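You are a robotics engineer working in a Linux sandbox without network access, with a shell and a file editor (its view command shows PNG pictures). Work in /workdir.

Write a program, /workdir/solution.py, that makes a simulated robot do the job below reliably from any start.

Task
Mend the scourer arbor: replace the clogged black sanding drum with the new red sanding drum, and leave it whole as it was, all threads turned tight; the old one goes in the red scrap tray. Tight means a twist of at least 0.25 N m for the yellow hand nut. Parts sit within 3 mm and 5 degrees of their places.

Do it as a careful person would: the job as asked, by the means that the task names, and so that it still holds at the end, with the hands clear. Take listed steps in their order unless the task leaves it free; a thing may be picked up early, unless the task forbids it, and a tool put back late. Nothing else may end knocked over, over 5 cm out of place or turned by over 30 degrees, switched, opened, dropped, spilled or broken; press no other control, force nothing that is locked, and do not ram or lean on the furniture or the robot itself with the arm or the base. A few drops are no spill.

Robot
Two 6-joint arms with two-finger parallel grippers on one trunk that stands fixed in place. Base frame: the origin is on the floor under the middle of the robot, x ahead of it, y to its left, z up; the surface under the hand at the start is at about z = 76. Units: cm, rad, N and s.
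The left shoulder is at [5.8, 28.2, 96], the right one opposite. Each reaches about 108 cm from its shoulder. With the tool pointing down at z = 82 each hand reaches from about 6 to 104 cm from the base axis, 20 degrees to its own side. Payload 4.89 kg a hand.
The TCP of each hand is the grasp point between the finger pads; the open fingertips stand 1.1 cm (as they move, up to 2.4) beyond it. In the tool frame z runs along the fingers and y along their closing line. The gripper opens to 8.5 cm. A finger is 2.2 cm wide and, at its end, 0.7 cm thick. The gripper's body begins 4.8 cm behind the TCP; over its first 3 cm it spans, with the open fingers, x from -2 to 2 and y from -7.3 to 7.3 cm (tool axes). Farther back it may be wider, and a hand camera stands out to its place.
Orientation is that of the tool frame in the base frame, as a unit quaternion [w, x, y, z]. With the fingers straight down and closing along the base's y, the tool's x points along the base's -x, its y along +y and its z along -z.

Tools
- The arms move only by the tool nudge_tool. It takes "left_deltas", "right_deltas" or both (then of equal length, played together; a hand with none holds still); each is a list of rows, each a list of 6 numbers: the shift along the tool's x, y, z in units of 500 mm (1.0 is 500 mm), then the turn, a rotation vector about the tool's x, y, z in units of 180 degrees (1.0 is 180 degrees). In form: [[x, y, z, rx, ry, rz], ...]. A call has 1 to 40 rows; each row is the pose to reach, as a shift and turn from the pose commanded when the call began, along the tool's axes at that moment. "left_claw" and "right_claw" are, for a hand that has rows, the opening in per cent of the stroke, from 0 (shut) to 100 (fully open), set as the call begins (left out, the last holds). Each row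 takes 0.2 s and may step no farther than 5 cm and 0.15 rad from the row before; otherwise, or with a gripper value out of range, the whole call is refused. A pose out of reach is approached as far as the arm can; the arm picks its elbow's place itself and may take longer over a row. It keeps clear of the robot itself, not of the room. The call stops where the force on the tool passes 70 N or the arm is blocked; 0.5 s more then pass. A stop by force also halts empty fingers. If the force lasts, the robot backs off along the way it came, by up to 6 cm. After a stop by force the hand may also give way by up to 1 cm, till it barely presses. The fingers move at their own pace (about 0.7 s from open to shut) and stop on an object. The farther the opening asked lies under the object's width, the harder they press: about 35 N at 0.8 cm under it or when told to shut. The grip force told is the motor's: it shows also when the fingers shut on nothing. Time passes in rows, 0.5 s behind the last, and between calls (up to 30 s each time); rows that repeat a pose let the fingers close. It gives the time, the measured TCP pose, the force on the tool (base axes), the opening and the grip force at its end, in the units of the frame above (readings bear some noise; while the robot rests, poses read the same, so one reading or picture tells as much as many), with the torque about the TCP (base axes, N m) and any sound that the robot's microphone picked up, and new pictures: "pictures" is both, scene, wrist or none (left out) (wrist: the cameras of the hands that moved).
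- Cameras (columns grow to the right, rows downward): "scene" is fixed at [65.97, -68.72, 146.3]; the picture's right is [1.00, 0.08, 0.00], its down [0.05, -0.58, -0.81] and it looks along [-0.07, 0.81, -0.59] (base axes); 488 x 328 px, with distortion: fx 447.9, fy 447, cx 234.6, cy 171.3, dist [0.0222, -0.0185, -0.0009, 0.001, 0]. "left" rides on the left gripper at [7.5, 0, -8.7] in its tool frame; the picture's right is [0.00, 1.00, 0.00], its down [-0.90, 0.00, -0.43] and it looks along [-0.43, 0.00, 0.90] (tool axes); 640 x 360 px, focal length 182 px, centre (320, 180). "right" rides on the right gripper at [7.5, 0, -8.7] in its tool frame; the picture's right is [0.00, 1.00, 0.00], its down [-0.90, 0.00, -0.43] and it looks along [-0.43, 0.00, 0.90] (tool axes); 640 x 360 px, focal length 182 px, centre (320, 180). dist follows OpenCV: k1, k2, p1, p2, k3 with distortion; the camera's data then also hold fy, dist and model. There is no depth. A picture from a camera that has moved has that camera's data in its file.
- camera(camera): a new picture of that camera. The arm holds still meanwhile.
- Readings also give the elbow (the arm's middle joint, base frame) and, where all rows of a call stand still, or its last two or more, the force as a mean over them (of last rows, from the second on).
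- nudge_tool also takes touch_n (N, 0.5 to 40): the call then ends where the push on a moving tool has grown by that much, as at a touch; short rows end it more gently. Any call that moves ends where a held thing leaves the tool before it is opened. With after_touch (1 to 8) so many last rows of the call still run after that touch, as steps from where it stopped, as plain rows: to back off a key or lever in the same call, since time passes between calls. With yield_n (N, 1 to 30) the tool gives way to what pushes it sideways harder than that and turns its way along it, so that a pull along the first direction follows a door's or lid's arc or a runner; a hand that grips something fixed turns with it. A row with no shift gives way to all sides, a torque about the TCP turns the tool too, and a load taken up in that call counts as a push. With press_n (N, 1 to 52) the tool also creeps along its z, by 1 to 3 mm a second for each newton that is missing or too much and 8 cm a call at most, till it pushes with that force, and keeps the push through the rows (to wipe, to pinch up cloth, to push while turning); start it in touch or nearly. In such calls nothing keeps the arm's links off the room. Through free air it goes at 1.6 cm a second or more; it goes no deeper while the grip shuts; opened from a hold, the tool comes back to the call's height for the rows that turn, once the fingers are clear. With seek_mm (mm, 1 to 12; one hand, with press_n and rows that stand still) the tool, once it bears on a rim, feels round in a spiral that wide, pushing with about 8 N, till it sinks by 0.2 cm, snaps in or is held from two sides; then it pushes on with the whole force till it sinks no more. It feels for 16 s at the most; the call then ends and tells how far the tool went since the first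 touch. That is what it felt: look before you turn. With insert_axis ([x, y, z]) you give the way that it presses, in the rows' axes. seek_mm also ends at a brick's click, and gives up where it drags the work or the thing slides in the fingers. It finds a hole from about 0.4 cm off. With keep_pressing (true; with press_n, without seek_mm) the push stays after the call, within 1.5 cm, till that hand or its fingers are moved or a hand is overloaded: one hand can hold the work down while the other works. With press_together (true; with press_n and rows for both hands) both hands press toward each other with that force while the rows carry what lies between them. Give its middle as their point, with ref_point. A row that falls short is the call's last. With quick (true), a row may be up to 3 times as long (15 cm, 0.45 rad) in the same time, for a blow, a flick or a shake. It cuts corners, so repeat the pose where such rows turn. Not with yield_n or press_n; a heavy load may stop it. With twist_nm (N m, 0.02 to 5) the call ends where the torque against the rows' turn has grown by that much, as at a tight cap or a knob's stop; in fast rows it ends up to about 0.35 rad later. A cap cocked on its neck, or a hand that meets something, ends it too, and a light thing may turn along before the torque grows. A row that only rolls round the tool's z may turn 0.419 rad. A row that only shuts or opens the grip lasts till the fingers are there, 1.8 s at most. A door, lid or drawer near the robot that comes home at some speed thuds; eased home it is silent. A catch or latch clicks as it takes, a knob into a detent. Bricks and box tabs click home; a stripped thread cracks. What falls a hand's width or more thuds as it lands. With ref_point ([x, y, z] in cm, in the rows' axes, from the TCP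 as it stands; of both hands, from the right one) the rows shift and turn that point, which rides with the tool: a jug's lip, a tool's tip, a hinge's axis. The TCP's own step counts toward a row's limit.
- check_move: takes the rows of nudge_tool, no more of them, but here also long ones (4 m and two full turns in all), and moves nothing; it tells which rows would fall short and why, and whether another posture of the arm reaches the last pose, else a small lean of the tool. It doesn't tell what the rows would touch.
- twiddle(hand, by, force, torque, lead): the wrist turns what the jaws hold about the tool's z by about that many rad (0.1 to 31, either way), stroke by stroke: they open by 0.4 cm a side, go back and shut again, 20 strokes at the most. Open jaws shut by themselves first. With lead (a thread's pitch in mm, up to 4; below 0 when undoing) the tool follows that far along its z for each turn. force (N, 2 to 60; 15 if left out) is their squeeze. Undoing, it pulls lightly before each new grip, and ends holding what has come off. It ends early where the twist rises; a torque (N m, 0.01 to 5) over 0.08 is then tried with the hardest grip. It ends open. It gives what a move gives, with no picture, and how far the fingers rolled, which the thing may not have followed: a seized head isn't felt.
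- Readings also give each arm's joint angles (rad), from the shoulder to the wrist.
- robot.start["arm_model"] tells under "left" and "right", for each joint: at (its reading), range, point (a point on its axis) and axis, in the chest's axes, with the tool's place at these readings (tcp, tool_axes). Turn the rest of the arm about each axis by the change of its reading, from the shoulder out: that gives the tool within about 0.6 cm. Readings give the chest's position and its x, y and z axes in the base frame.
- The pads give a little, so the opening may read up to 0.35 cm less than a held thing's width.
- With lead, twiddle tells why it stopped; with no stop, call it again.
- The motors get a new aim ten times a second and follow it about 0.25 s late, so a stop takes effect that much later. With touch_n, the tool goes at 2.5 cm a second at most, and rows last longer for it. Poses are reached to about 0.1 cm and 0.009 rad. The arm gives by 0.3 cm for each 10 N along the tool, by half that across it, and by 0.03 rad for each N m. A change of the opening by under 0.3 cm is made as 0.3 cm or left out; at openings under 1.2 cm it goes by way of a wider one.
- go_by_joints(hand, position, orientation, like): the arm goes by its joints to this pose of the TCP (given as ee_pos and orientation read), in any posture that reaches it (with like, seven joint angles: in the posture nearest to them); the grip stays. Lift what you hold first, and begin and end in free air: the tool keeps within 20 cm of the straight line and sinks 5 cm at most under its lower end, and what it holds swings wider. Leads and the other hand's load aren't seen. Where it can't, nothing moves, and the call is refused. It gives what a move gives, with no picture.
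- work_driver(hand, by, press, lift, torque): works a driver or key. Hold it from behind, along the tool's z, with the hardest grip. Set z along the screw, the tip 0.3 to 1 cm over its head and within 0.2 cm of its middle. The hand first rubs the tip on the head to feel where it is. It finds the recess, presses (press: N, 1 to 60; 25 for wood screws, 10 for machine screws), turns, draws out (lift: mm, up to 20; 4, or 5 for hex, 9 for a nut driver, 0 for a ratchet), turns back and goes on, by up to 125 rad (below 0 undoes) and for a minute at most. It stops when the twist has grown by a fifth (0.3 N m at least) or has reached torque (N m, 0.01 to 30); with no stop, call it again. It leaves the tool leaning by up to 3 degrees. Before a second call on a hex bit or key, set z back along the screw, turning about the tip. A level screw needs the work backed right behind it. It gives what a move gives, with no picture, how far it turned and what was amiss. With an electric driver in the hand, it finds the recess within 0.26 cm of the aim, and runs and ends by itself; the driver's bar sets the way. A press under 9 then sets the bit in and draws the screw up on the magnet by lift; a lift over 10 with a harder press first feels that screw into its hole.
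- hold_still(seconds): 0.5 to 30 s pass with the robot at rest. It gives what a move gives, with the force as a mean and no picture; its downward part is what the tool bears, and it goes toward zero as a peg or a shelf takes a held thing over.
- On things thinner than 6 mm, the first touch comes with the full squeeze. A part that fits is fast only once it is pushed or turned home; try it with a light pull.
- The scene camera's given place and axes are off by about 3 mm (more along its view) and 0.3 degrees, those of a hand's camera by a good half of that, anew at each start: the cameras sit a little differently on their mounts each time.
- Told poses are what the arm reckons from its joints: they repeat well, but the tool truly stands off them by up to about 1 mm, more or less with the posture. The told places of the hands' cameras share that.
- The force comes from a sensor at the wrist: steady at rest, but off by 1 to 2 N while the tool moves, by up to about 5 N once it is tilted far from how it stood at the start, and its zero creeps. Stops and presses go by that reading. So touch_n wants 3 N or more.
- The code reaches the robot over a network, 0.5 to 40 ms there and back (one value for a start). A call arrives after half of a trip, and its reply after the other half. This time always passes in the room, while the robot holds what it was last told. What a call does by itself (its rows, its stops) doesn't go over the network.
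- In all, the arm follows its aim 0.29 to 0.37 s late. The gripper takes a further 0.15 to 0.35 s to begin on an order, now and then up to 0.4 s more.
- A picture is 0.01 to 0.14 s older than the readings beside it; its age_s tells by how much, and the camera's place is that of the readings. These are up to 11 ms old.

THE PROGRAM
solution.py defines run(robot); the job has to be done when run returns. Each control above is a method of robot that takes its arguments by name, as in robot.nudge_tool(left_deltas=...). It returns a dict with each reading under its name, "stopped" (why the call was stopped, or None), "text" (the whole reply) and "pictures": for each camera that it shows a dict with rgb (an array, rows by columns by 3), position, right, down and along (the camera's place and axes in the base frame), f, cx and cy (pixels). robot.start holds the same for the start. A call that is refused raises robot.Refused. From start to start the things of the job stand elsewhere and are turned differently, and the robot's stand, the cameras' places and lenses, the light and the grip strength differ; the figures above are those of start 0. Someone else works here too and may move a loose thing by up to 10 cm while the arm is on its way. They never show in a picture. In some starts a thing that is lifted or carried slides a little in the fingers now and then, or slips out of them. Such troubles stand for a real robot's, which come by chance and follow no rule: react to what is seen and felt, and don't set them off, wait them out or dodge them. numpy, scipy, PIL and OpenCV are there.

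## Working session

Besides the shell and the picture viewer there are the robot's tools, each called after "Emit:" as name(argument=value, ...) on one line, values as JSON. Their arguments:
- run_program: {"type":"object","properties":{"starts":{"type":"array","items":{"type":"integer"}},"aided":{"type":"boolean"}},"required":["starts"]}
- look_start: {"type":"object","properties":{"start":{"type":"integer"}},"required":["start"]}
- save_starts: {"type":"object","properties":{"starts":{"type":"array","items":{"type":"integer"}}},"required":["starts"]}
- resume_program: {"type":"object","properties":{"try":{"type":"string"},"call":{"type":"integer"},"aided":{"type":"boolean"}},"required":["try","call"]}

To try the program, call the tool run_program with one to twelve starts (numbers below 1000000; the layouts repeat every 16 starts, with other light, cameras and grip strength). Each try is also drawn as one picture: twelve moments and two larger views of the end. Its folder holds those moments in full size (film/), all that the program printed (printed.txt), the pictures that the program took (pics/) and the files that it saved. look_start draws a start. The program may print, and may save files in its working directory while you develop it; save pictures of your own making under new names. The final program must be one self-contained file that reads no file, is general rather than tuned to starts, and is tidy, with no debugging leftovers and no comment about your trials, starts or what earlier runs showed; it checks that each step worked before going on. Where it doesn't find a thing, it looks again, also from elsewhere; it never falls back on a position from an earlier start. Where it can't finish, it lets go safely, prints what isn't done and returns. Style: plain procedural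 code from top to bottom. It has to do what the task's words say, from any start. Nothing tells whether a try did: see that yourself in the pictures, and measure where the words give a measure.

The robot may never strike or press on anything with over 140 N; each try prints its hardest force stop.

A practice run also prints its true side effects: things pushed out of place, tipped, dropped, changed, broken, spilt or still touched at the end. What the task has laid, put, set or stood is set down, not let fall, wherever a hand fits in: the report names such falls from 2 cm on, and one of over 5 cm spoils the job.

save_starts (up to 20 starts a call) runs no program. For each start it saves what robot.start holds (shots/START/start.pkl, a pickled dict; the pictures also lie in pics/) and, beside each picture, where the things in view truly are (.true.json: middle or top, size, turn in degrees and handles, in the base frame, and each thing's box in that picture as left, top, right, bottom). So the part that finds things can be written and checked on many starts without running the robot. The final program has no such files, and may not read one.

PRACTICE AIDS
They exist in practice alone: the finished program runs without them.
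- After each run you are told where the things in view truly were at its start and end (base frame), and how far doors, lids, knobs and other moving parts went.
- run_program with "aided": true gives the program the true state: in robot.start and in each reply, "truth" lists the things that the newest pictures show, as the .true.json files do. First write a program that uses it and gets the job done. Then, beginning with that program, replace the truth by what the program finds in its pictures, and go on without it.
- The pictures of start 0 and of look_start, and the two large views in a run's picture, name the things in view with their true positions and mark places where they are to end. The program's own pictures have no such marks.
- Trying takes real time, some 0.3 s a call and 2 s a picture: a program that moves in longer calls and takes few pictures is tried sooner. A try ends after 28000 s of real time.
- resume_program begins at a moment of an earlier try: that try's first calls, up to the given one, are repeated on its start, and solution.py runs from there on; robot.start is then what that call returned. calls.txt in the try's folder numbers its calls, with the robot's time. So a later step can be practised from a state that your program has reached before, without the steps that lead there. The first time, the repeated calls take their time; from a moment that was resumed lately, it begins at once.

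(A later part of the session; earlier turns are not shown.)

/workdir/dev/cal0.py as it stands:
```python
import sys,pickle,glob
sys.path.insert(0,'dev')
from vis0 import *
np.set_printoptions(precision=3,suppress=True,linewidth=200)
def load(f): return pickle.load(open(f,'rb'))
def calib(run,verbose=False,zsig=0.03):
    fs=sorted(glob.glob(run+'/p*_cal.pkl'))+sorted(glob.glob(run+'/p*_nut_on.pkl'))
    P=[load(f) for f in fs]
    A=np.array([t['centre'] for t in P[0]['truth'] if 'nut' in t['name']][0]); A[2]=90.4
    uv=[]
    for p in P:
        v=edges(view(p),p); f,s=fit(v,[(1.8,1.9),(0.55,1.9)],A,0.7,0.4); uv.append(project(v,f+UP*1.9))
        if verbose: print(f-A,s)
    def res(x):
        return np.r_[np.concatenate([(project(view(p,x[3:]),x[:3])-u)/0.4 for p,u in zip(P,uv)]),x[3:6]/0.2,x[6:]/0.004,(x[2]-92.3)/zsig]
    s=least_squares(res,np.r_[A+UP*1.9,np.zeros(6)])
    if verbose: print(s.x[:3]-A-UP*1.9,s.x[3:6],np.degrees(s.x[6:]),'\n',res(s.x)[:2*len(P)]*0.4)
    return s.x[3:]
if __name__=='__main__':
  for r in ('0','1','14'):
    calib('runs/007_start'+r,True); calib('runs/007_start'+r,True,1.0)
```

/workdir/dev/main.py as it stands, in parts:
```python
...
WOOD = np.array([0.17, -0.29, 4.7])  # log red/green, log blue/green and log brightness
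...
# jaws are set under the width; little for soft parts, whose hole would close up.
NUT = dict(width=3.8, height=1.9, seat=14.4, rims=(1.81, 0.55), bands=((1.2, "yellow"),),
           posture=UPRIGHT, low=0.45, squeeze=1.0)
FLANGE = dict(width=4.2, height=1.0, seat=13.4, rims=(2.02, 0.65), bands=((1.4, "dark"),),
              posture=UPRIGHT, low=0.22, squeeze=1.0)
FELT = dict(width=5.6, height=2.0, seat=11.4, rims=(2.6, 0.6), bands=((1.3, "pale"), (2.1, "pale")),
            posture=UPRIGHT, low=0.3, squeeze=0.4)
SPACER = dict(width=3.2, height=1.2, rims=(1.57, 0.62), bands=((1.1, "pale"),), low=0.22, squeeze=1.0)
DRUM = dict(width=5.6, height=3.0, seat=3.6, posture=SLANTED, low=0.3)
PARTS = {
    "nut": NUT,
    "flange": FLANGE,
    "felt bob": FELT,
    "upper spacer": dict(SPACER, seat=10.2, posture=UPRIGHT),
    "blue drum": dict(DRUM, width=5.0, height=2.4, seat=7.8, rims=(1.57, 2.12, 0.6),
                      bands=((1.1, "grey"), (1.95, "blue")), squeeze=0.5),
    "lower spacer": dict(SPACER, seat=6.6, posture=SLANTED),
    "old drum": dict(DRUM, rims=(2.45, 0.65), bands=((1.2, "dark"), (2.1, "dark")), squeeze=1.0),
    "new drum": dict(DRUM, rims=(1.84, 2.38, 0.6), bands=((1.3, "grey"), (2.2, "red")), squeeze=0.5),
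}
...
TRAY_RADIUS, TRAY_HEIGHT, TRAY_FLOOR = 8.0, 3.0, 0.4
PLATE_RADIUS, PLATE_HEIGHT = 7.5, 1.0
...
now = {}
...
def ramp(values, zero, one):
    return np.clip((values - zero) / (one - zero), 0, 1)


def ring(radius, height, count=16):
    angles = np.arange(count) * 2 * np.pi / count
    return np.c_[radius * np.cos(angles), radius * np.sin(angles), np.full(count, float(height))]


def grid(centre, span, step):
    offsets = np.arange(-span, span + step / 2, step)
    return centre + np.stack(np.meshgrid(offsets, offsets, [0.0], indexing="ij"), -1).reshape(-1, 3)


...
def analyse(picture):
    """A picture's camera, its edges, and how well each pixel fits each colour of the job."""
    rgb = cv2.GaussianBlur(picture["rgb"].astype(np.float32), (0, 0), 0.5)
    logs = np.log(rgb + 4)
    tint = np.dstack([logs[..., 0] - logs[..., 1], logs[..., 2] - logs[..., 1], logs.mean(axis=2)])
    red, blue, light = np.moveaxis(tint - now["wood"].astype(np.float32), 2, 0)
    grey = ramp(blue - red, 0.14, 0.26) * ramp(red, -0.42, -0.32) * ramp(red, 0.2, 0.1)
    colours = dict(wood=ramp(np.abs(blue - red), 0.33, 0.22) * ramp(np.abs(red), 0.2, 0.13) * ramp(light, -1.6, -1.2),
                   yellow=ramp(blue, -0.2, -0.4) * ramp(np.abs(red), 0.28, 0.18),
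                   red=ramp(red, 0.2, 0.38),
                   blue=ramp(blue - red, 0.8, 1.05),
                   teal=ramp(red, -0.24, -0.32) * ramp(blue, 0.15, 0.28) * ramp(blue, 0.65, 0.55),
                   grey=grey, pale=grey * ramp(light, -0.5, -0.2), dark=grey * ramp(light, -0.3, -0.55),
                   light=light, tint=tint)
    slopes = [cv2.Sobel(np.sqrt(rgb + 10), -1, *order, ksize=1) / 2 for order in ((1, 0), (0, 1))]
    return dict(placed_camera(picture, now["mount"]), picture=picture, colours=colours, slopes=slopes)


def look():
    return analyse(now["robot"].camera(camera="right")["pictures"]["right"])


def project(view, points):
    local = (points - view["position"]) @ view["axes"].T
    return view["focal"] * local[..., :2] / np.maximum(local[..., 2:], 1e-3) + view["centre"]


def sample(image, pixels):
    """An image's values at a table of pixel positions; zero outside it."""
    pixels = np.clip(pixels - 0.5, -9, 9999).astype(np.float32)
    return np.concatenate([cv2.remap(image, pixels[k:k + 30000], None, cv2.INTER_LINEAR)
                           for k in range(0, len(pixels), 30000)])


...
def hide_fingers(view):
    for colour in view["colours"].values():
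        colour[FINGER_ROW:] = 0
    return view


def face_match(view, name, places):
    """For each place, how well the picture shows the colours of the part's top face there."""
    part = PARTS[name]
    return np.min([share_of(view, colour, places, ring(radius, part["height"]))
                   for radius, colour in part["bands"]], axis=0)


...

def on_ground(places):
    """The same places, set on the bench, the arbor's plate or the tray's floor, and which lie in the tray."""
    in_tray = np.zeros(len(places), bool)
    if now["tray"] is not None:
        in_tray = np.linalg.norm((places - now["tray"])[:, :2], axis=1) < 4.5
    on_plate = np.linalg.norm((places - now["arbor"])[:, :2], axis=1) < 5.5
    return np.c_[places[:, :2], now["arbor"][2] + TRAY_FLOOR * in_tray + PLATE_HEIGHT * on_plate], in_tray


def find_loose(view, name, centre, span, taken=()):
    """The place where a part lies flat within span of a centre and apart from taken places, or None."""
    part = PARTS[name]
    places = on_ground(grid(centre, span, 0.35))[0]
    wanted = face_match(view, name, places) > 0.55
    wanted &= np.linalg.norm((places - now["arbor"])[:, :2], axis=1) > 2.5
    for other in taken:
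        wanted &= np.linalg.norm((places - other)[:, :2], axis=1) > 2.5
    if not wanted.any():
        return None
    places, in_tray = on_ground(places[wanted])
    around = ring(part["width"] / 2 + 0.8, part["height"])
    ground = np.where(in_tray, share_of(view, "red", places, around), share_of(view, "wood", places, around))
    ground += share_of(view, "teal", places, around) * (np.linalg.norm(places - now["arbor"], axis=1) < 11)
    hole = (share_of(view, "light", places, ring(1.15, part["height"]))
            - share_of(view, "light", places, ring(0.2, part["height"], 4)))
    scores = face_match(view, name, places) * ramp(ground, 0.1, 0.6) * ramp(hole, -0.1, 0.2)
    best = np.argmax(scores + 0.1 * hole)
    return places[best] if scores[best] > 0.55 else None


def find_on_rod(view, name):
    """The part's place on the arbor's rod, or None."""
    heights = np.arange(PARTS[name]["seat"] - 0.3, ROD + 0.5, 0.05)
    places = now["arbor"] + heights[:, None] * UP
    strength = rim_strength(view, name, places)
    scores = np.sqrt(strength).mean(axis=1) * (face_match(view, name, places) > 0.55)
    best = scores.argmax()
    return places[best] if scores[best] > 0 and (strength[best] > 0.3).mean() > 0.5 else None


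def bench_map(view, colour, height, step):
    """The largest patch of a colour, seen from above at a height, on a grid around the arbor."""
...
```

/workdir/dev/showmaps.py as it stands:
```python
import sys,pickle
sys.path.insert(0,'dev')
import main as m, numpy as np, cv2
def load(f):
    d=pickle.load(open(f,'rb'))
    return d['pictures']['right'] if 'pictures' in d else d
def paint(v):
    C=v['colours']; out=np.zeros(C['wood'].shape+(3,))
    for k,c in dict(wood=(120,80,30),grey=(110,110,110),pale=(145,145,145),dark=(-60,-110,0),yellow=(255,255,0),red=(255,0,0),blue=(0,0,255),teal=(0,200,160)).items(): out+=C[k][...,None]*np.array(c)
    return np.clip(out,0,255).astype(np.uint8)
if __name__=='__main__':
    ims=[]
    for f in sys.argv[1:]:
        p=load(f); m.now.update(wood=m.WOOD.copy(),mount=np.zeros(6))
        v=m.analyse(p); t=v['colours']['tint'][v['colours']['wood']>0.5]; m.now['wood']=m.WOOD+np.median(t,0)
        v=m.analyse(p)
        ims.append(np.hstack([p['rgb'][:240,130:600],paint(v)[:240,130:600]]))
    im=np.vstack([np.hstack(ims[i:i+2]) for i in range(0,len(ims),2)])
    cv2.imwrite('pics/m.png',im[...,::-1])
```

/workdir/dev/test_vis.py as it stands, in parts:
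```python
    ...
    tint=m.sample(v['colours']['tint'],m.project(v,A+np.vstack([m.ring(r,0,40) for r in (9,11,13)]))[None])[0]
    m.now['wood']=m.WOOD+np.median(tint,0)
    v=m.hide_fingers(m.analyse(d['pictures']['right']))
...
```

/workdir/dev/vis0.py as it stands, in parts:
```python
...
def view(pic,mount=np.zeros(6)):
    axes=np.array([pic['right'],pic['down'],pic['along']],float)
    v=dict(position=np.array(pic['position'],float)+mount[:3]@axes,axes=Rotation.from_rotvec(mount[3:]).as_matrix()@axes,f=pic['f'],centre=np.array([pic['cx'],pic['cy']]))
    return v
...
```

View /workdir/pics/m.png

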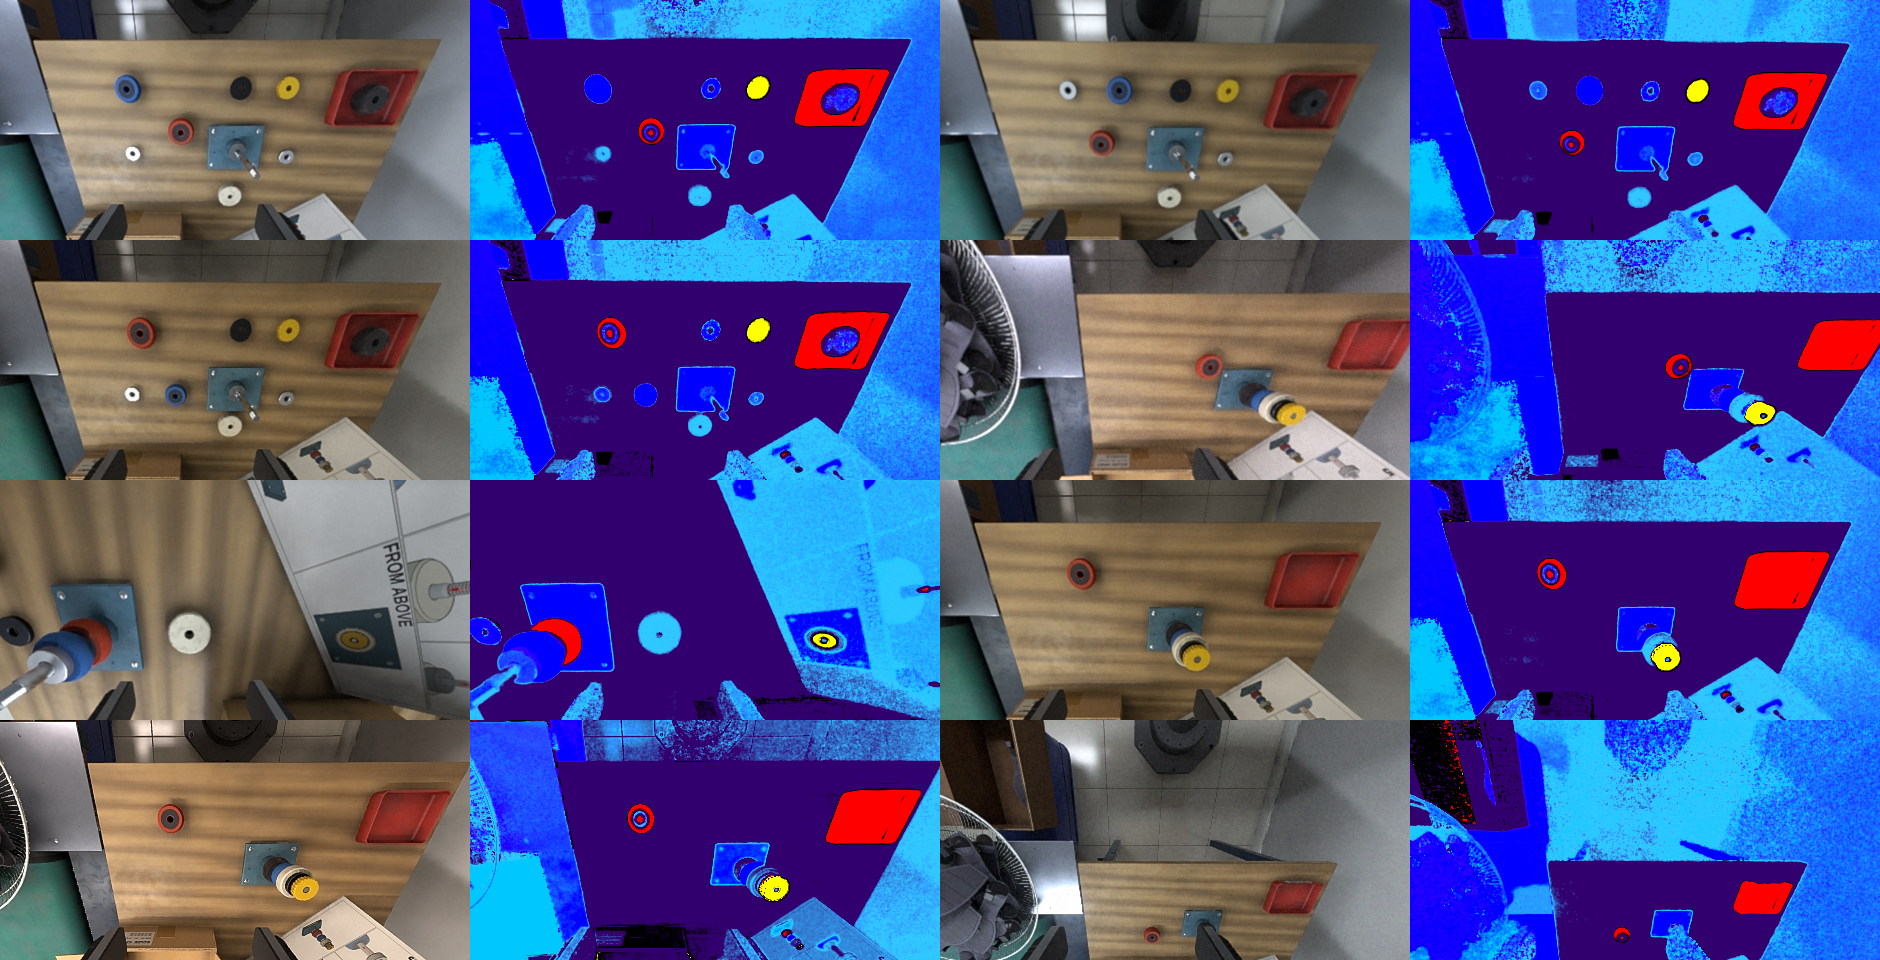

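```bash
cd /workdir && sed -i "s/m.WOOD+np.median(t,0)/np.median(t,0)/" dev/showmaps.py && sed -i "s/m.WOOD+np.median(tint,0)/np.median(tint,0)/" dev/test_vis.py && python dev/showmaps.py runs/007_start0/p049_overview.pkl runs/007_start14/p049_overview.pkl runs/007_start1/p049_overview.pkl shots/8/start.pkl runs/007_start0/p085_felt_look.pkl runs/007_start1/p001_overview.pkl shots/27/start.pkl shots/21/start.pkl; python dev/test_vis.py | sed 's/\] \[[^]]*\] tray/] tray/'
```

```text
0 [-0.25 -0.5 ] tray [-0.5   0.12] red [-0.65  0.  ] ['upper spacer', 'lower spacer'] -0.3
1 [0.5 0.5] tray [0.25 0.5 ] red [-0.15  0.15] ['felt bob', 'upper spacer', 'lower spacer'] None
2 [ 0.  -0.5] tray [0.5  0.38] red None ['upper spacer', 'lower spacer'] None
3 [ 0.25 -0.5 ] tray [-0.25  0.75] red [-0.35 -0.15] ['upper spacer', 'lower spacer'] 0.05
4 [ 0.25 -1.  ] tray [ 0.88 -0.12] red None ['felt bob', 'upper spacer', 'lower spacer'] None
5 [-0.25 -1.25] tray [0.  0.5] red None ['felt bob', 'upper spacer', 'lower spacer'] None
6 [-0.25 -1.25] tray [-0.38  0.25] red [-0.35  0.  ] ['flange', 'upper spacer', 'lower spacer'] -0.3
7 [-0.25 -1.  ] tray [-0.12  0.62] red [-0.1   0.35] ['flange', 'upper spacer', 'lower spacer'] -0.25
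8 [-0.75 -0.25] tray [-0.5 -0. ] red [-0.5  -0.35] ['upper spacer', 'lower spacer'] -0.3
9 [-0.25 -1.25] tray [0.12 0.12] red [-0.1  0.1] ['upper spacer', 'lower spacer'] -0.3
10 [-0.75 -1.25] tray [-0.12 -0.25] red [-0.4 -0.4] ['felt bob', 'upper spacer', 'lower spacer'] None
11 [-0.5  -1.25] tray [0.38 0.25] red [0.2 0.2] ['flange', 'upper spacer', 'lower spacer'] -0.1
12 [-0.5 -1. ] tray [0.5  0.12] red [-0.05  0.25] ['felt bob', 'upper spacer', 'lower spacer'] None
13 [-0.5  -1.25] tray [-0.12  0.12] red [-0.05 -0.1 ] ['felt bob', 'upper spacer', 'lower spacer'] -0.3
14 [0.5  0.25] tray None red [-0.05  0.25] ['felt bob', 'upper spacer', 'lower spacer'] 0.1
15 [-0.25 -1.25] tray [0.38 0.12] red [ 0.15 -0.1 ] ['flange', 'upper spacer', 'lower spacer'] -0.2
16 [-0.25 -0.5 ] tray [-0.12  0.62] red [0.05 0.  ] ['flange', 'upper spacer', 'lower spacer'] 0.05
17 [-0.25 -0.25] tray [ 0.5  -0.25] red [-0.15 -0.2 ] ['flange', 'felt bob', 'upper spacer', 'lower spacer'] None
18 [ 0.   -1.25] tray [0.38 0.62] red [ 0.2  -0.15] ['flange', 'upper spacer', 'lower spacer'] -0.1
19 [-0.5  -1.25] tray [0.  0.5] red [0.  0.2] ['nut', 'flange', 'upper spacer', 'lower spacer'] 0.0
20 [-0.5 -1. ] tray [0.5 0. ] red [ 0.05 -0.1 ] ['felt bob', 'upper spacer', 'lower spacer'] None
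21 [-0.25 -1.25] tray [0.25 0.88] red None ['felt bob', 'upper spacer', 'lower spacer'] None
22 [-0.25  0.25] tray [0.5 0.5] red [0. 0.] ['flange', 'upper spacer', 'lower spacer'] 0.1
23 [-0.25 -1.  ] tray [-0.25  0.75] red [-0.1   0.35] ['upper spacer', 'lower spacer'] 0.1
24 [-0.75 -0.25] tray [0.   0.25] red [-0.15  0.  ] ['felt bob', 'upper spacer', 'lower spacer'] None
25 [-0.25 -1.25] tray [ 0.12 -0.12] red [ 0.25 -0.25] ['upper spacer', 'lower spacer'] -0.3
26 [-1.5  1. ] tray [0.12 0.62] red [-0.05  0.2 ] ['felt bob', 'upper spacer', 'lower spacer'] None
27 [ 0.25 -1.25] tray [0.12 0.38] red [0.2 0.2] ['flange', 'felt bob', 'upper spacer', 'lower spacer'] -0.1
28 [ 0.25 -0.25] tray [ 0.62 -0.13] red [-0.05 -0.1 ] ['felt bob', 'upper spacer', 'lower spacer'] None
29 [-0.5  -1.25] tray [0.12 0.25] red [-0.05 -0.1 ] ['upper spacer', 'lower spacer'] -0.15
30 [-0.25  0.25] tray None red [-0.05 -0.1 ] ['flange', 'felt bob', 'upper spacer', 'lower spacer'] 0.1
31 [-0.25 -0.5 ] tray [-0.12  0.5 ] red [-0.2   0.25] ['upper spacer', 'lower spacer'] -0.15
32 [-0.25 -1.25] tray [0.   0.75] red [0.05 0.  ] ['flange', 'upper spacer', 'lower spacer'] 0.1
33 [-0.25  0.5 ] tray [0.75 0.12] red [ 0.55 -0.2 ] ['felt bob', 'upper spacer', 'lower spacer'] None
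34 [ 0.   -1.25] tray [-0.12 -0.13] red [-0.5  -0.15] ['upper spacer', 'lower spacer'] -0.3
35 [ 0.25 -1.25] tray [ 0.38 -0.  ] red [ 0.35 -0.15] ['upper spacer', 'lower spacer'] -0.3
```

View /workdir/pics/m.png

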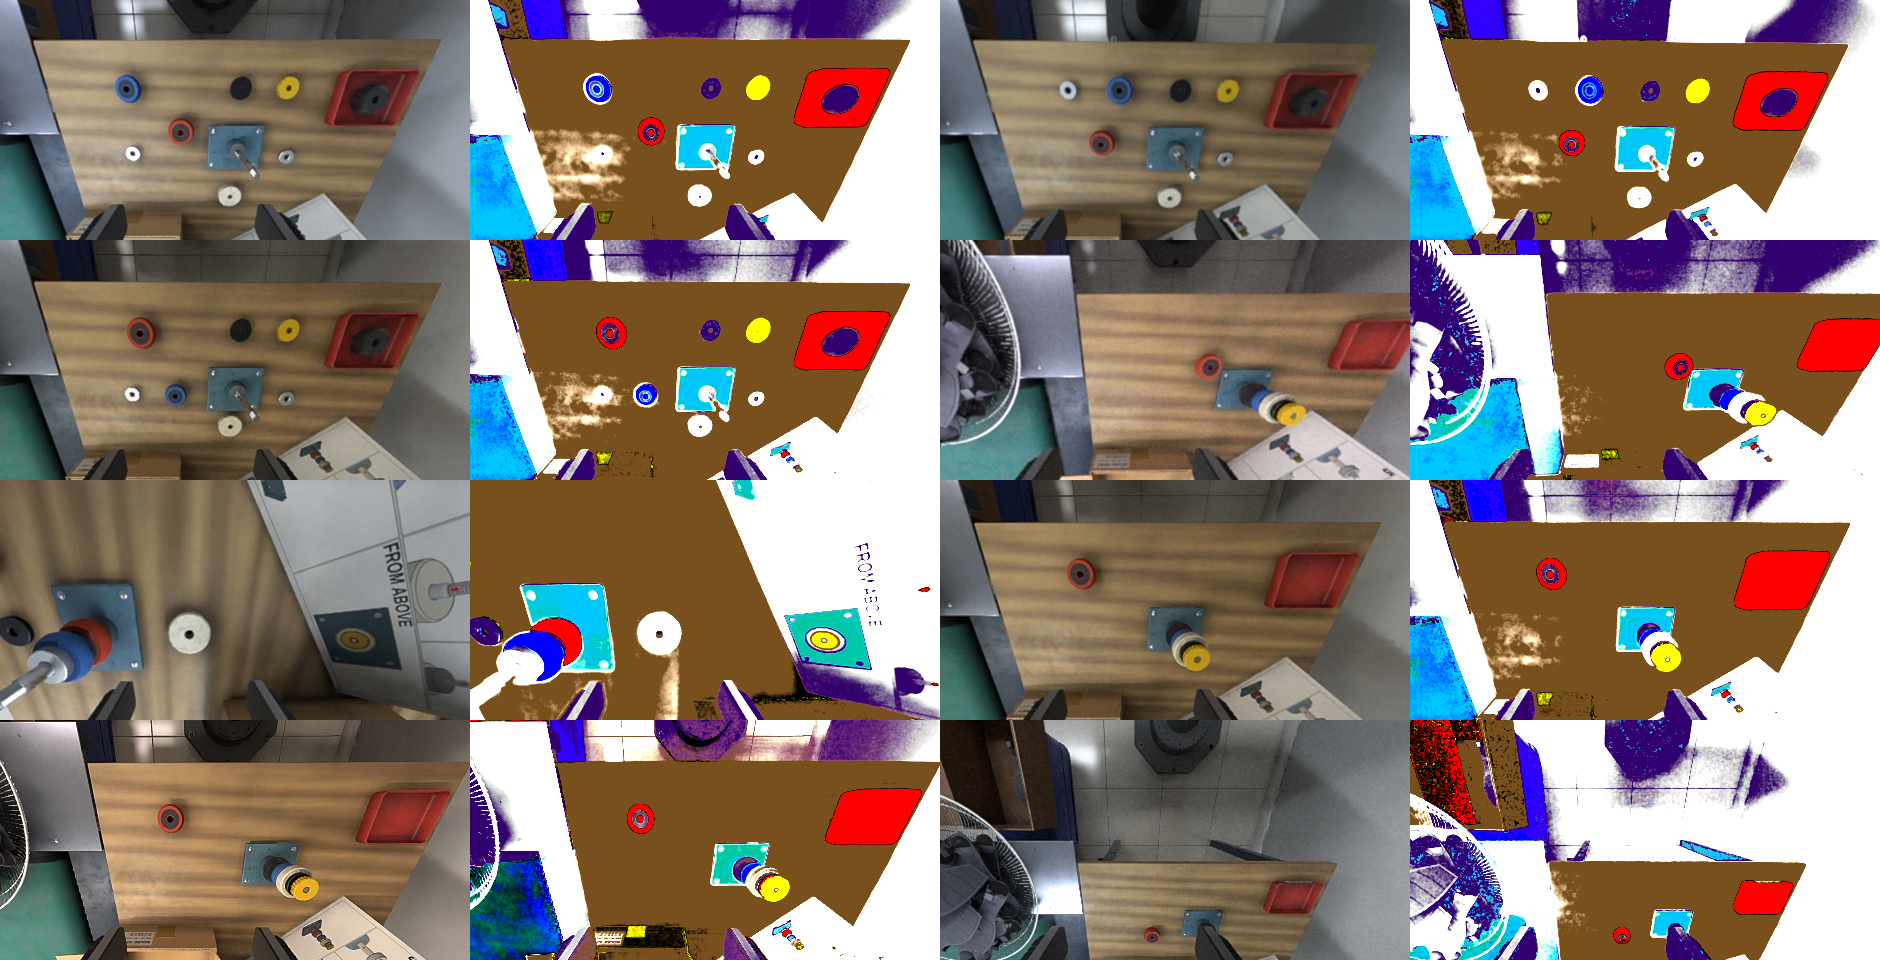

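```bash
cd /workdir && cat > dev/col2.py <<'E'
import sys,pickle,glob,json,time
sys.path.insert(0,'dev')
import main as m, numpy as np, cv2
np.set_printoptions(precision=2,suppress=True,linewidth=200)
def load(f): return pickle.load(open(f,'rb'))
m.now.update(wood=m.WOOD.copy(),mount=np.zeros(6),tray=None,places={})
R={}
for s in range(36):
    d=load(f'shots/{s}/start.pkl')
    A=[np.array(t['centre']) for c in ('scene','right','left') for t in json.load(open(f'shots/{s}/pics/000_{c}.true.json'))['things'] if 'nut' in t['name']][0]; A[2]=76
    v=m.analyse(d['pictures']['right'])
    def S(P):
        uv=m.project(v,A+P); ok=(uv[:,1]>2)&(uv[:,1]<200)&(uv[:,0]>2)&(uv[:,0]<638)
        return m.sample(v['colours']['tint'],uv[None])[0][ok]
    w=np.median(S(np.vstack([m.ring(r,0,40) for r in (9,11,13)])),0)
    for n,P in dict(floor=m.grid(np.array([-23,8.,0]),1.5,.3),floor2=m.grid(np.array([-23,-25.,0]),1.5,.3),wall=m.grid(np.array([-5,42.,0]),3,.5),right=m.grid(np.array([5,-28.,0]),9,.4),left=m.grid(np.array([-10,8.,0]),5,.4),leaf=m.grid(np.array([17,22.,3]),2,.3)).items():
        t=S(P)-w
        if len(t)>30:
            k=t[:,1]-t[:,0]
            R.setdefault(n,[]).append([np.percentile(k,3),np.median(k),np.percentile(k,97),np.median(t[:,2]),np.median(t[k>=np.percentile(k,94),2]),w[0]-w[1]])
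for n,v in R.items():
    v=np.array(v); print(n,len(v),'\n  min',v.min(0),'med',np.median(v,0),'max',v.max(0))
    print('   ratio k50/(wood sat)',np.percentile(v[:,1]/v[:,5],[0,10,50,90,100]),'k97',np.percentile(v[:,2]/v[:,5],[0,10,50,90,100]))
E
python dev/col2.py
```

```text
floor 34 
  min [ 0.35  0.37  0.38 -1.03 -1.26  0.38] med [ 0.39  0.41  0.44 -0.38 -0.41  0.5 ] max [ 0.44  0.77  0.98 -0.04 -0.02  0.65]
   ratio k50/(wood sat) [0.58 0.7  0.84 1.05 1.68] k97 [0.63 0.75 0.88 1.64 2.12]
floor2 34 
  min [ 0.28  0.32  0.36 -0.53 -0.63  0.38] med [ 0.37  0.39  0.41 -0.19 -0.18  0.5 ] max [0.4  0.48 0.56 0.32 0.64 0.65]
   ratio k50/(wood sat) [0.54 0.65 0.78 0.97 1.02] k97 [0.65 0.69 0.85 1.05 1.21]
wall 35 
  min [ 0.45  0.48  0.51 -0.05  0.09  0.38] med [0.51 0.52 0.54 0.18 0.21 0.5 ] max [0.53 0.54 0.56 0.3  0.35 0.65]
   ratio k50/(wood sat) [0.8  0.93 1.05 1.2  1.37] k97 [0.81 0.95 1.07 1.25 1.4 ]
right 36 
  min [-0.87  0.07  0.14  0.2  -0.36  0.38] med [0.04 0.13 0.2  0.25 0.31 0.5 ] max [0.13 0.18 0.25 0.33 0.42 0.65]
   ratio k50/(wood sat) [0.16 0.2  0.26 0.34 0.38] k97 [0.3  0.33 0.39 0.49 0.51]
left 36 
  min [-1.17 -0.04 -0.01 -0.14 -0.44  0.38] med [-0.06 -0.03  0.01 -0.08 -0.24  0.5 ] max [-0.05 -0.01  0.81 -0.02  0.    0.65]
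   ratio k50/(wood sat) [-0.1  -0.07 -0.05 -0.04 -0.02] k97 [-0.02 -0.    0.02  0.13  1.84]
leaf 9 
  min [ 0.32  0.42  0.45  0.43 -0.42  0.44] med [0.42 0.44 0.48 0.54 0.08 0.48] max [0.45 0.46 0.67 0.57 0.58 0.55]
   ratio k50/(wood sat) [0.82 0.86 0.9  1.01 1.01] k97 [0.89 0.89 1.02 1.17 1.21]
```

```bash
cd /workdir && python - <<'E'
s=open('dev/main.py').read()
s=s.replace('''    colours = dict(wood=ramp(np.abs(blue - red), 0.33, 0.22) * ramp(np.abs(red), 0.2, 0.13) * ramp(light, -1.6, -1.2),
''','''    wood = ramp(np.abs(blue - red - 0.15 * light), 0.32, 0.24) * ramp(np.abs(red), 0.2, 0.13)
    colours = dict(wood=wood,
''')
a=s.index('def on_ground'); b=s.index('def find_on_rod')
s=s[:a]+'''def on_ground(places):
    """The same places at the height of the bench, the arbor's plate or the tray's floor."""
    heights = PLATE_HEIGHT * (distance(places, now["arbor"]) < 5.5)
    if now["tray"] is not None:
        heights = heights + TRAY_FLOOR * (distance(places, now["tray"]) < 4.5)
    return np.c_[places[:, :2], now["arbor"][2] + heights]


def find_loose(view, name, places):
    """The best of these places for a part lying flat, by its colours, its hole and its outline, or None."""
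    part = PARTS[name]
    places = on_ground(places)
    places = places[(face_match(view, name, places) > 0.6) & (distance(places, now["arbor"]) > 2.5)]
    if len(places) == 0:
        return None
    radii = (0.15, 1.1, part["bands"][-1][0], part["width"] / 2 + 0.6)
    hole, inner, outer, beyond = [sample(view["colours"]["tint"], project(view, places[:, None] + ring(radius, part["height"])))
                                  for radius in radii]
    darker = np.sort(inner[..., 2], axis=1)[:, 2] - hole[..., 2].mean(axis=1)
    outline = ramp(np.linalg.norm(beyond - outer.mean(axis=1, keepdims=True), axis=2), 0.1, 0.25).mean(axis=1)
    even = np.linalg.norm(outer - outer.mean(axis=1, keepdims=True), axis=2).mean(axis=1)
    scores = face_match(view, name, places) * ramp(darker, *part["hole"]) * ramp(outline, 0.6, 0.9) * ramp(even, 0.45, 0.25)
    best = np.argmax(scores + 0.1 * darker - 0.2 * even)
    now["dbg"] = [round(float(x[best]), 2) for x in (face_match(view, name, places), darker, outline, even)]
    return places[best] if scores[best] > 0.5 else None


'''+s[b:]
s=s.replace('''def ring(radius''','''def distance(places, place):
    return np.linalg.norm((places - place)[..., :2], axis=-1)


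def ring(radius''',1)
s=s.replace('''bands=((1.3, "grey"), (2.2, "red"))''','''bands=((2.25, "red"),), hole=(-0.2, 0.0)''').replace('''bands=((1.1, "grey"), (1.95, "blue"))''','''bands=((1.95, "blue"),), hole=(-0.2, 0.0)''')
s=s.replace('''bands=((1.2, "yellow"),),''','''bands=((1.2, "yellow"),), hole=(0.05, 0.25),''').replace('''bands=((1.4, "dark"),),''','''bands=((1.4, "dark"),), hole=(-0.2, 0.0),''').replace('''(2.1, "pale")),''','''(2.1, "pale")), hole=(0.05, 0.25),''').replace('''bands=((1.1, "pale"),),''','''bands=((1.1, "pale"),), hole=(0.05, 0.25),''').replace('''(2.1, "dark")),''','''(2.1, "dark")), hole=(-0.2, 0.0),''')
open('dev/main.py','w').write(s)
E
cat > dev/test_loose.py <<'E'
import sys,pickle,glob,json,time
sys.path.insert(0,'dev')
import main as m, numpy as np, cv2
from scipy import ndimage
from cal0 import calib
np.set_printoptions(precision=2,suppress=True,linewidth=200)
def load(f): return pickle.load(open(f,'rb'))
KEY={'nut':'nut','flange':'flange','felt bob':'felt','upper spacer':'spacer','blue drum':'blue','old drum':'black','new drum':'new red'}
def setup(p,A,mount=np.zeros(6)):
    m.now.update(wood=m.WOOD.copy(),mount=mount,tray=A+[-10,25,0],places={},arbor=A)
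    v=m.analyse(p)
    m.now['wood']=np.median(m.sample(v['colours']['tint'],m.project(v,A+np.vstack([m.ring(r,0,40) for r in (9,11,13)]))[None])[0],0)
def bench(v):
    patch,pl=m.bench_map(v,'wood',0,0.35)
    near=ndimage.distance_transform_edt(~patch)*0.35<2
    return pl[near|(m.distance(pl,m.now['tray'])<5)]
POS={};NEG={}
def check(tag,p,truth):
    v=m.hide_fingers(m.analyse(p)); pl=bench(v)
    for n,k in KEY.items():
        tr=[np.array(t['centre']) for t in truth if k in t['name'] and 'size' in t and t['centre'][2]<79 and t.get('tilt',0)<10]
        for t in tr:
            uv=m.project(v,t)
            if not(25<uv[1]<188 and 30<uv[0]<610): continue
            m.now['dbg']=None
            f=m.find_loose(v,n,m.grid(t,1.4,0.35)); POS.setdefault(n,[]).append(m.now['dbg'] or [0,0,0,0])
            if f is None or m.distance(f,t)>0.9: print(tag,'MISS',n,uv,m.now['dbg'],None if f is None else f-t)
        q=pl
        for t in tr: q=q[m.distance(q,t)>3]
        m.now['dbg']=None
        f=m.find_loose(v,n,q)
        if f is not None: print(tag,'FALSE',n,f-m.now['arbor'],m.now['dbg'])
if __name__=='__main__':
  for s in range(36):
    d=load(f'shots/{s}/start.pkl')
    T=[t for c in ('right','scene','left') for t in json.load(open(f'shots/{s}/pics/000_{c}.true.json'))['things'] if 'centre' in t]
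    T=list({t['name']:t for t in T}.values())
    A=np.r_[[t for t in T if 'nut' in t['name']][0]['centre'][:2],76]
    setup(d['pictures']['right'],A); check(s,d['pictures']['right'],T)
  for r in ('0','1','14'):
    fs=sorted(glob.glob(f'runs/007_start{r}/p*overview.pkl'))
    p=load(fs[0]); A=np.r_[[t for t in p['truth'] if 'nut' in t['name']][0]['centre'][:2],76]
    setup(p,A,calib(f'runs/007_start{r}'))
    for f in fs+sorted(glob.glob(f'runs/007_start{r}/p*look.pkl')):
        p=load(f); check(f[9:],p,p['truth'])
  for n,v in POS.items(): print(n,len(v),np.min(v,0),np.percentile(v,10,0),np.median(v,0),np.max(v,0))
E
time python dev/test_loose.py | head -70
```

```text
0 FALSE flange [ -3.65 -11.7    0.  ] [0.71, 1.17, 1.0, 0.07]
0 FALSE old drum [-22.2 -34.8   0. ] [0.87, 0.01, 0.89, 0.31]
0 FALSE new drum [-8.2  28.55  0.4 ] [0.96, -0.0, 0.78, 0.27]
1 FALSE upper spacer [-15.2 -38.3   0. ] [0.75, 0.26, 0.88, 0.28]
1 FALSE new drum [-13.1  29.6   0. ] [0.84, 0.01, 0.91, 0.28]
2 FALSE upper spacer [-12.4 -38.3   0. ] [0.67, 0.22, 0.89, 0.24]
2 FALSE new drum [-7.5 19.1  0. ] [1.0, -0.05, 0.85, 0.21]
3 FALSE flange [-20.8  12.1   0. ] [0.69, 0.01, 0.9, 0.23]
3 FALSE new drum [-13.45  20.15   0.  ] [0.78, 0.02, 0.97, 0.29]
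4 FALSE upper spacer [ -5.75 -38.3    0.  ] [0.96, 0.3, 0.96, 0.28]
4 FALSE new drum [-7.15 28.2   0.4 ] [0.94, 0.01, 0.88, 0.28]
5 FALSE flange [-22.55 -34.8    0.  ] [0.91, 0.01, 0.97, 0.24]
5 FALSE felt bob [ -7.5 -37.6   0. ] [0.95, 0.25, 0.91, 0.24]
5 FALSE upper spacer [-12.05 -37.95   0.  ] [0.88, 0.34, 0.79, 0.25]
5 FALSE new drum [-8.55 19.1   0.  ] [1.0, -0.03, 0.86, 0.25]
6 FALSE flange [-12.05 -13.45   0.  ] [0.97, 1.61, 1.0, 0.08]
6 FALSE new drum [-13.45  19.1    0.  ] [0.83, -0.03, 0.88, 0.28]
7 FALSE flange [-13.45 -15.55   0.  ] [0.88, 1.46, 1.0, 0.08]
8 FALSE upper spacer [ -4.7 -39.    0. ] [0.62, 0.33, 0.88, 0.27]
8 FALSE new drum [-13.1  28.9   0. ] [0.88, -0.01, 0.89, 0.27]
9 FALSE nut [ 8.25 10.    0.  ] [0.87, 0.21, 0.95, 0.31]
9 FALSE flange [  5.8 -15.9   0. ] [0.77, 1.62, 1.0, 0.05]
9 FALSE upper spacer [ -9.25 -38.65   0.  ] [0.7, 0.26, 0.9, 0.3]
9 FALSE new drum [-8.2  18.75  0.  ] [1.0, -0.01, 0.78, 0.21]
10 FALSE flange [ -4.7 -22.9   0. ] [0.65, 1.68, 1.0, 0.08]
10 FALSE new drum [-13.1  28.9   0. ] [0.81, 0.02, 0.92, 0.3]
11 FALSE flange [ -9.6 -22.2   0. ] [0.77, 1.79, 1.0, 0.06]
11 FALSE new drum [-12.4   29.25   0.  ] [0.85, 0.04, 0.91, 0.29]
12 FALSE flange [-21.5  -36.55   0.  ] [0.95, 0.1, 0.93, 0.27]
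12 FALSE felt bob [ -5.75 -37.6    0.  ] [0.79, 0.23, 0.91, 0.3]
12 FALSE upper spacer [ -6.1  -37.95   0.  ] [0.84, 0.23, 0.86, 0.26]
12 FALSE new drum [-12.75  28.9    0.  ] [0.85, 0.02, 0.94, 0.28]
13 FALSE flange [-21.5   -5.75   0.  ] [0.85, -0.01, 0.88, 0.22]
13 FALSE blue drum [-21.85 -35.15   0.  ] [0.71, 0.13, 0.87, 0.23]
13 FALSE old drum [-21.85 -35.15   0.  ] [0.94, -0.01, 0.94, 0.26]
13 FALSE new drum [-7.5  29.25  0.  ] [0.87, 0.03, 0.87, 0.29]
14 FALSE flange [ -2.25 -15.55   0.  ] [0.72, 1.33, 1.0, 0.08]
14 FALSE upper spacer [31.35  6.85  0.  ] [0.67, 0.26, 0.93, 0.28]
15 FALSE flange [-10.65 -12.4    0.  ] [0.94, 1.38, 1.0, 0.07]
15 FALSE new drum [-13.1   28.55   0.  ] [0.81, -0.01, 0.95, 0.28]
16 FALSE flange [ -3.65 -11.35   0.  ] [0.94, 1.6, 1.0, 0.04]
16 FALSE old drum [-21.85 -13.8    0.  ] [0.92, 0.1, 0.9, 0.29]
16 FALSE new drum [-11.35  29.25   0.4 ] [0.87, 0.01, 0.79, 0.25]
17 FALSE flange [-11.  -19.4   0. ] [0.69, 1.23, 1.0, 0.07]
17 FALSE felt bob [ -6.8  -37.95   0.  ] [0.78, 0.31, 0.93, 0.3]
17 FALSE upper spacer [ -5.05 -38.3    0.  ] [0.91, 0.34, 0.81, 0.25]
17 FALSE new drum [-13.1   27.85   0.4 ] [0.88, -0.05, 0.87, 0.25]
18 FALSE flange [  7.2  -12.75   0.  ] [0.81, 0.9, 1.0, 0.09]
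18 FALSE new drum [-13.1  19.1   0. ] [0.77, 0.0, 0.95, 0.3]
19 FALSE flange [-21.85 -10.3    0.  ] [1.0, -0.0, 0.92, 0.28]
19 FALSE upper spacer [ -4.35 -38.3    0.  ] [0.62, 0.27, 0.88, 0.27]
19 FALSE old drum [-21.85 -13.45   0.  ] [0.78, 0.54, 0.93, 0.27]
20 FALSE flange [-21.5  -36.55   0.  ] [0.98, -0.01, 0.77, 0.18]
20 FALSE felt bob [ -5.05 -37.95   0.  ] [0.9, 0.21, 0.85, 0.27]
20 FALSE upper spacer [-13.1 -38.3   0. ] [0.7, 0.25, 0.85, 0.26]
20 FALSE new drum [-13.1  28.2   0.4] [0.86, 0.02, 0.93, 0.26]
21 FALSE felt bob [ -8.9 -37.6   0. ] [0.92, 0.2, 0.9, 0.26]
21 FALSE upper spacer [-10.65 -37.95   0.  ] [0.92, 0.36, 0.87, 0.24]
21 FALSE new drum [-13.8   19.45   0.  ] [0.79, 0.06, 0.9, 0.28]
22 FALSE flange [-11.7  -13.45   0.  ] [0.9, 1.38, 1.0, 0.08]
22 FALSE new drum [-11.7  29.6   0. ] [0.87, -0.01, 0.79, 0.25]
23 FALSE flange [-13.45 -15.55   0.  ] [0.83, 1.32, 1.0, 0.08]
23 FALSE new drum [-11.35  29.25   0.4 ] [0.95, 0.02, 0.77, 0.21]
24 FALSE flange [-22.2  -33.75   0.  ] [0.98, 0.19, 0.87, 0.2]
24 FALSE upper spacer [-13.45 -37.95   0.  ] [0.7, 0.49, 0.85, 0.22]
24 FALSE new drum [-13.45  19.1    0.  ] [0.85, 0.06, 0.89, 0.25]
25 FALSE nut [7.2 6.5 0. ] [0.99, 0.24, 0.79, 0.27]
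25 FALSE flange [  6.15 -16.25   0.  ] [0.69, 1.4, 1.0, 0.09]
25 FALSE blue drum [-21.5  -35.15   0.  ] [0.65, 0.28, 0.96, 0.23]
25 FALSE old drum [-21.5 -34.8   0. ] [0.84, 0.27, 0.98, 0.31]
real	0m32.203s
user	0m34.142s
sys	0m5.258s
```

```bash
cd /workdir && python - <<'E'
s=open('dev/main.py').read()
a=s.index('def find_loose'); b=s.index('def find_on_rod')
s=s[:a]+'''def find_loose(view, name, places):
    """The best of these places for a part lying flat, by its face, its hole and the ground around, or None."""
    part = PARTS[name]
    places = on_ground(places)
    places = places[(face_match(view, name, places) > 0.6) & (distance(places, now["arbor"]) > 2.5)]
    if len(places) == 0:
        return None

    def on_ring(colour, radius, height=part["height"]):
        return sample(view["colours"][colour], project(view, places[:, None] + ring(radius, height)))

    band = on_ring("tint", part["bands"][-1][0])
    uneven = np.linalg.norm(band - band.mean(axis=1, keepdims=True), axis=2).mean(axis=1)
    darker = np.sort(on_ring("light", 1.1), axis=1)[:, 2] - on_ring("light", 0.15).mean(axis=1)
    grounds = [("wood", True), ("teal", distance(places, now["arbor"]) < 11)]
    if now["tray"] is not None:
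        grounds.append(("red", distance(places, now["tray"]) < 12))
    ground = np.max([on_ring(colour, part["width"] / 2 + 0.6, height).T * near
                     for colour, near in grounds for height in (0, part["height"])], axis=0).mean(axis=0)
    scores = (face_match(view, name, places) * ramp(darker, *part["hole"])
              * ramp(ground, 0.5, 0.8) * ramp(uneven, 0.4, 0.2))
    best = np.argmax(scores + 0.1 * darker - 0.3 * uneven)
    now["dbg"] = [round(float(x[best]), 2) for x in (face_match(view, name, places), darker, ground, uneven)]
    return places[best] if scores[best] > 0.5 else None


'''+s[b:]
s=s.replace('hole=(-0.2, 0.0)','hole=(0.05, 0.2)')
open('dev/main.py','w').write(s)
E
python dev/test_loose.py | tail -60
```

```text
start0/p049_overview.pkl MISS flange [371.98  89.57] [0.92, 0.06, 1.0, 0.12] None
start0/p049_overview.pkl FALSE felt bob [  0.9 -22.9   0. ] [0.81, 1.17, 1.0, 0.15]
start0/p049_overview.pkl FALSE upper spacer [12.1 -0.5  0. ] [1.0, 0.46, 0.68, 0.06]
start0/p068_overview.pkl FALSE upper spacer [12.1 -0.5  0. ] [1.0, 0.49, 0.74, 0.07]
start0/p068_overview.pkl FALSE blue drum [-11.  -31.3   0. ] [0.86, 1.86, 1.0, 0.16]
start0/p051_red_look.pkl FALSE upper spacer [12.8  0.2  0. ] [1.0, 0.63, 0.67, 0.07]
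start0/p058_sp1_look.pkl FALSE upper spacer [12.45  0.9   0.  ] [1.0, 0.31, 0.79, 0.07]
start0/p064_blue_look.pkl FALSE upper spacer [12.8  0.9  0. ] [1.0, 0.46, 0.83, 0.04]
start0/p069_blue_look.pkl MISS upper spacer [377.96  30.47] [1.0, 0.15, 0.63, 0.08] None
start0/p069_blue_look.pkl FALSE upper spacer [12.45  1.25  0.  ] [1.0, 0.51, 0.83, 0.03]
start0/p072_blue_look.pkl MISS upper spacer [379.65  30.37] [0.98, 0.13, 0.72, 0.15] None
start0/p072_blue_look.pkl FALSE upper spacer [12.8  0.9  0. ] [1.0, 0.72, 0.81, 0.02]
start1/p049_overview.pkl MISS flange [370.81  91.69] [1.0, -0.03, 1.0, 0.06] None
start1/p049_overview.pkl FALSE felt bob [  0.55 -22.9    0.  ] [0.74, 1.42, 1.0, 0.16]
start14/p049_overview.pkl MISS flange [370.5   90.55] [0.85, 0.06, 1.0, 0.2] None
start14/p055_overview.pkl MISS flange [369.84  91.22] [1.0, 0.09, 1.0, 0.07] None
start14/p051_red_look.pkl MISS upper spacer [339.03  84.79] [0.61, -0.08, 0.66, 0.13] None
new drum 38 [0.8  0.7  0.9  0.08] [0.84 0.76 1.   0.09] [0.99 1.37 1.   0.13] [1.   2.29 1.   0.22]
nut 26 [1.   0.65 0.94 0.02] [1.   0.89 0.98 0.03] [1.   1.08 1.   0.04] [1.   2.45 1.   0.07]
flange 22 [ 0.85 -0.03  0.94  0.04] [0.99 0.06 1.   0.04] [1.   0.78 1.   0.07] [1.   2.18 1.   0.2 ]
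upper spacer 24 [ 0.61 -0.08  0.63  0.01] [0.99 0.22 0.74 0.01] [1.   1.02 1.   0.05] [1.   2.61 1.   0.23]
blue drum 5 [0.99 0.85 1.   0.08] [0.99 1.11 1.   0.08] [1.   1.64 1.   0.09] [1.   1.83 1.   0.21]
old drum 11 [0.87 0.33 0.81 0.09] [0.89 0.33 0.83 0.11] [0.94 0.71 1.   0.12] [1.   2.04 1.   0.16]
felt bob 16 [1.   0.76 0.95 0.02] [1.   0.79 0.95 0.02] [1.   1.02 1.   0.03] [1.   2.35 1.   0.04]
```

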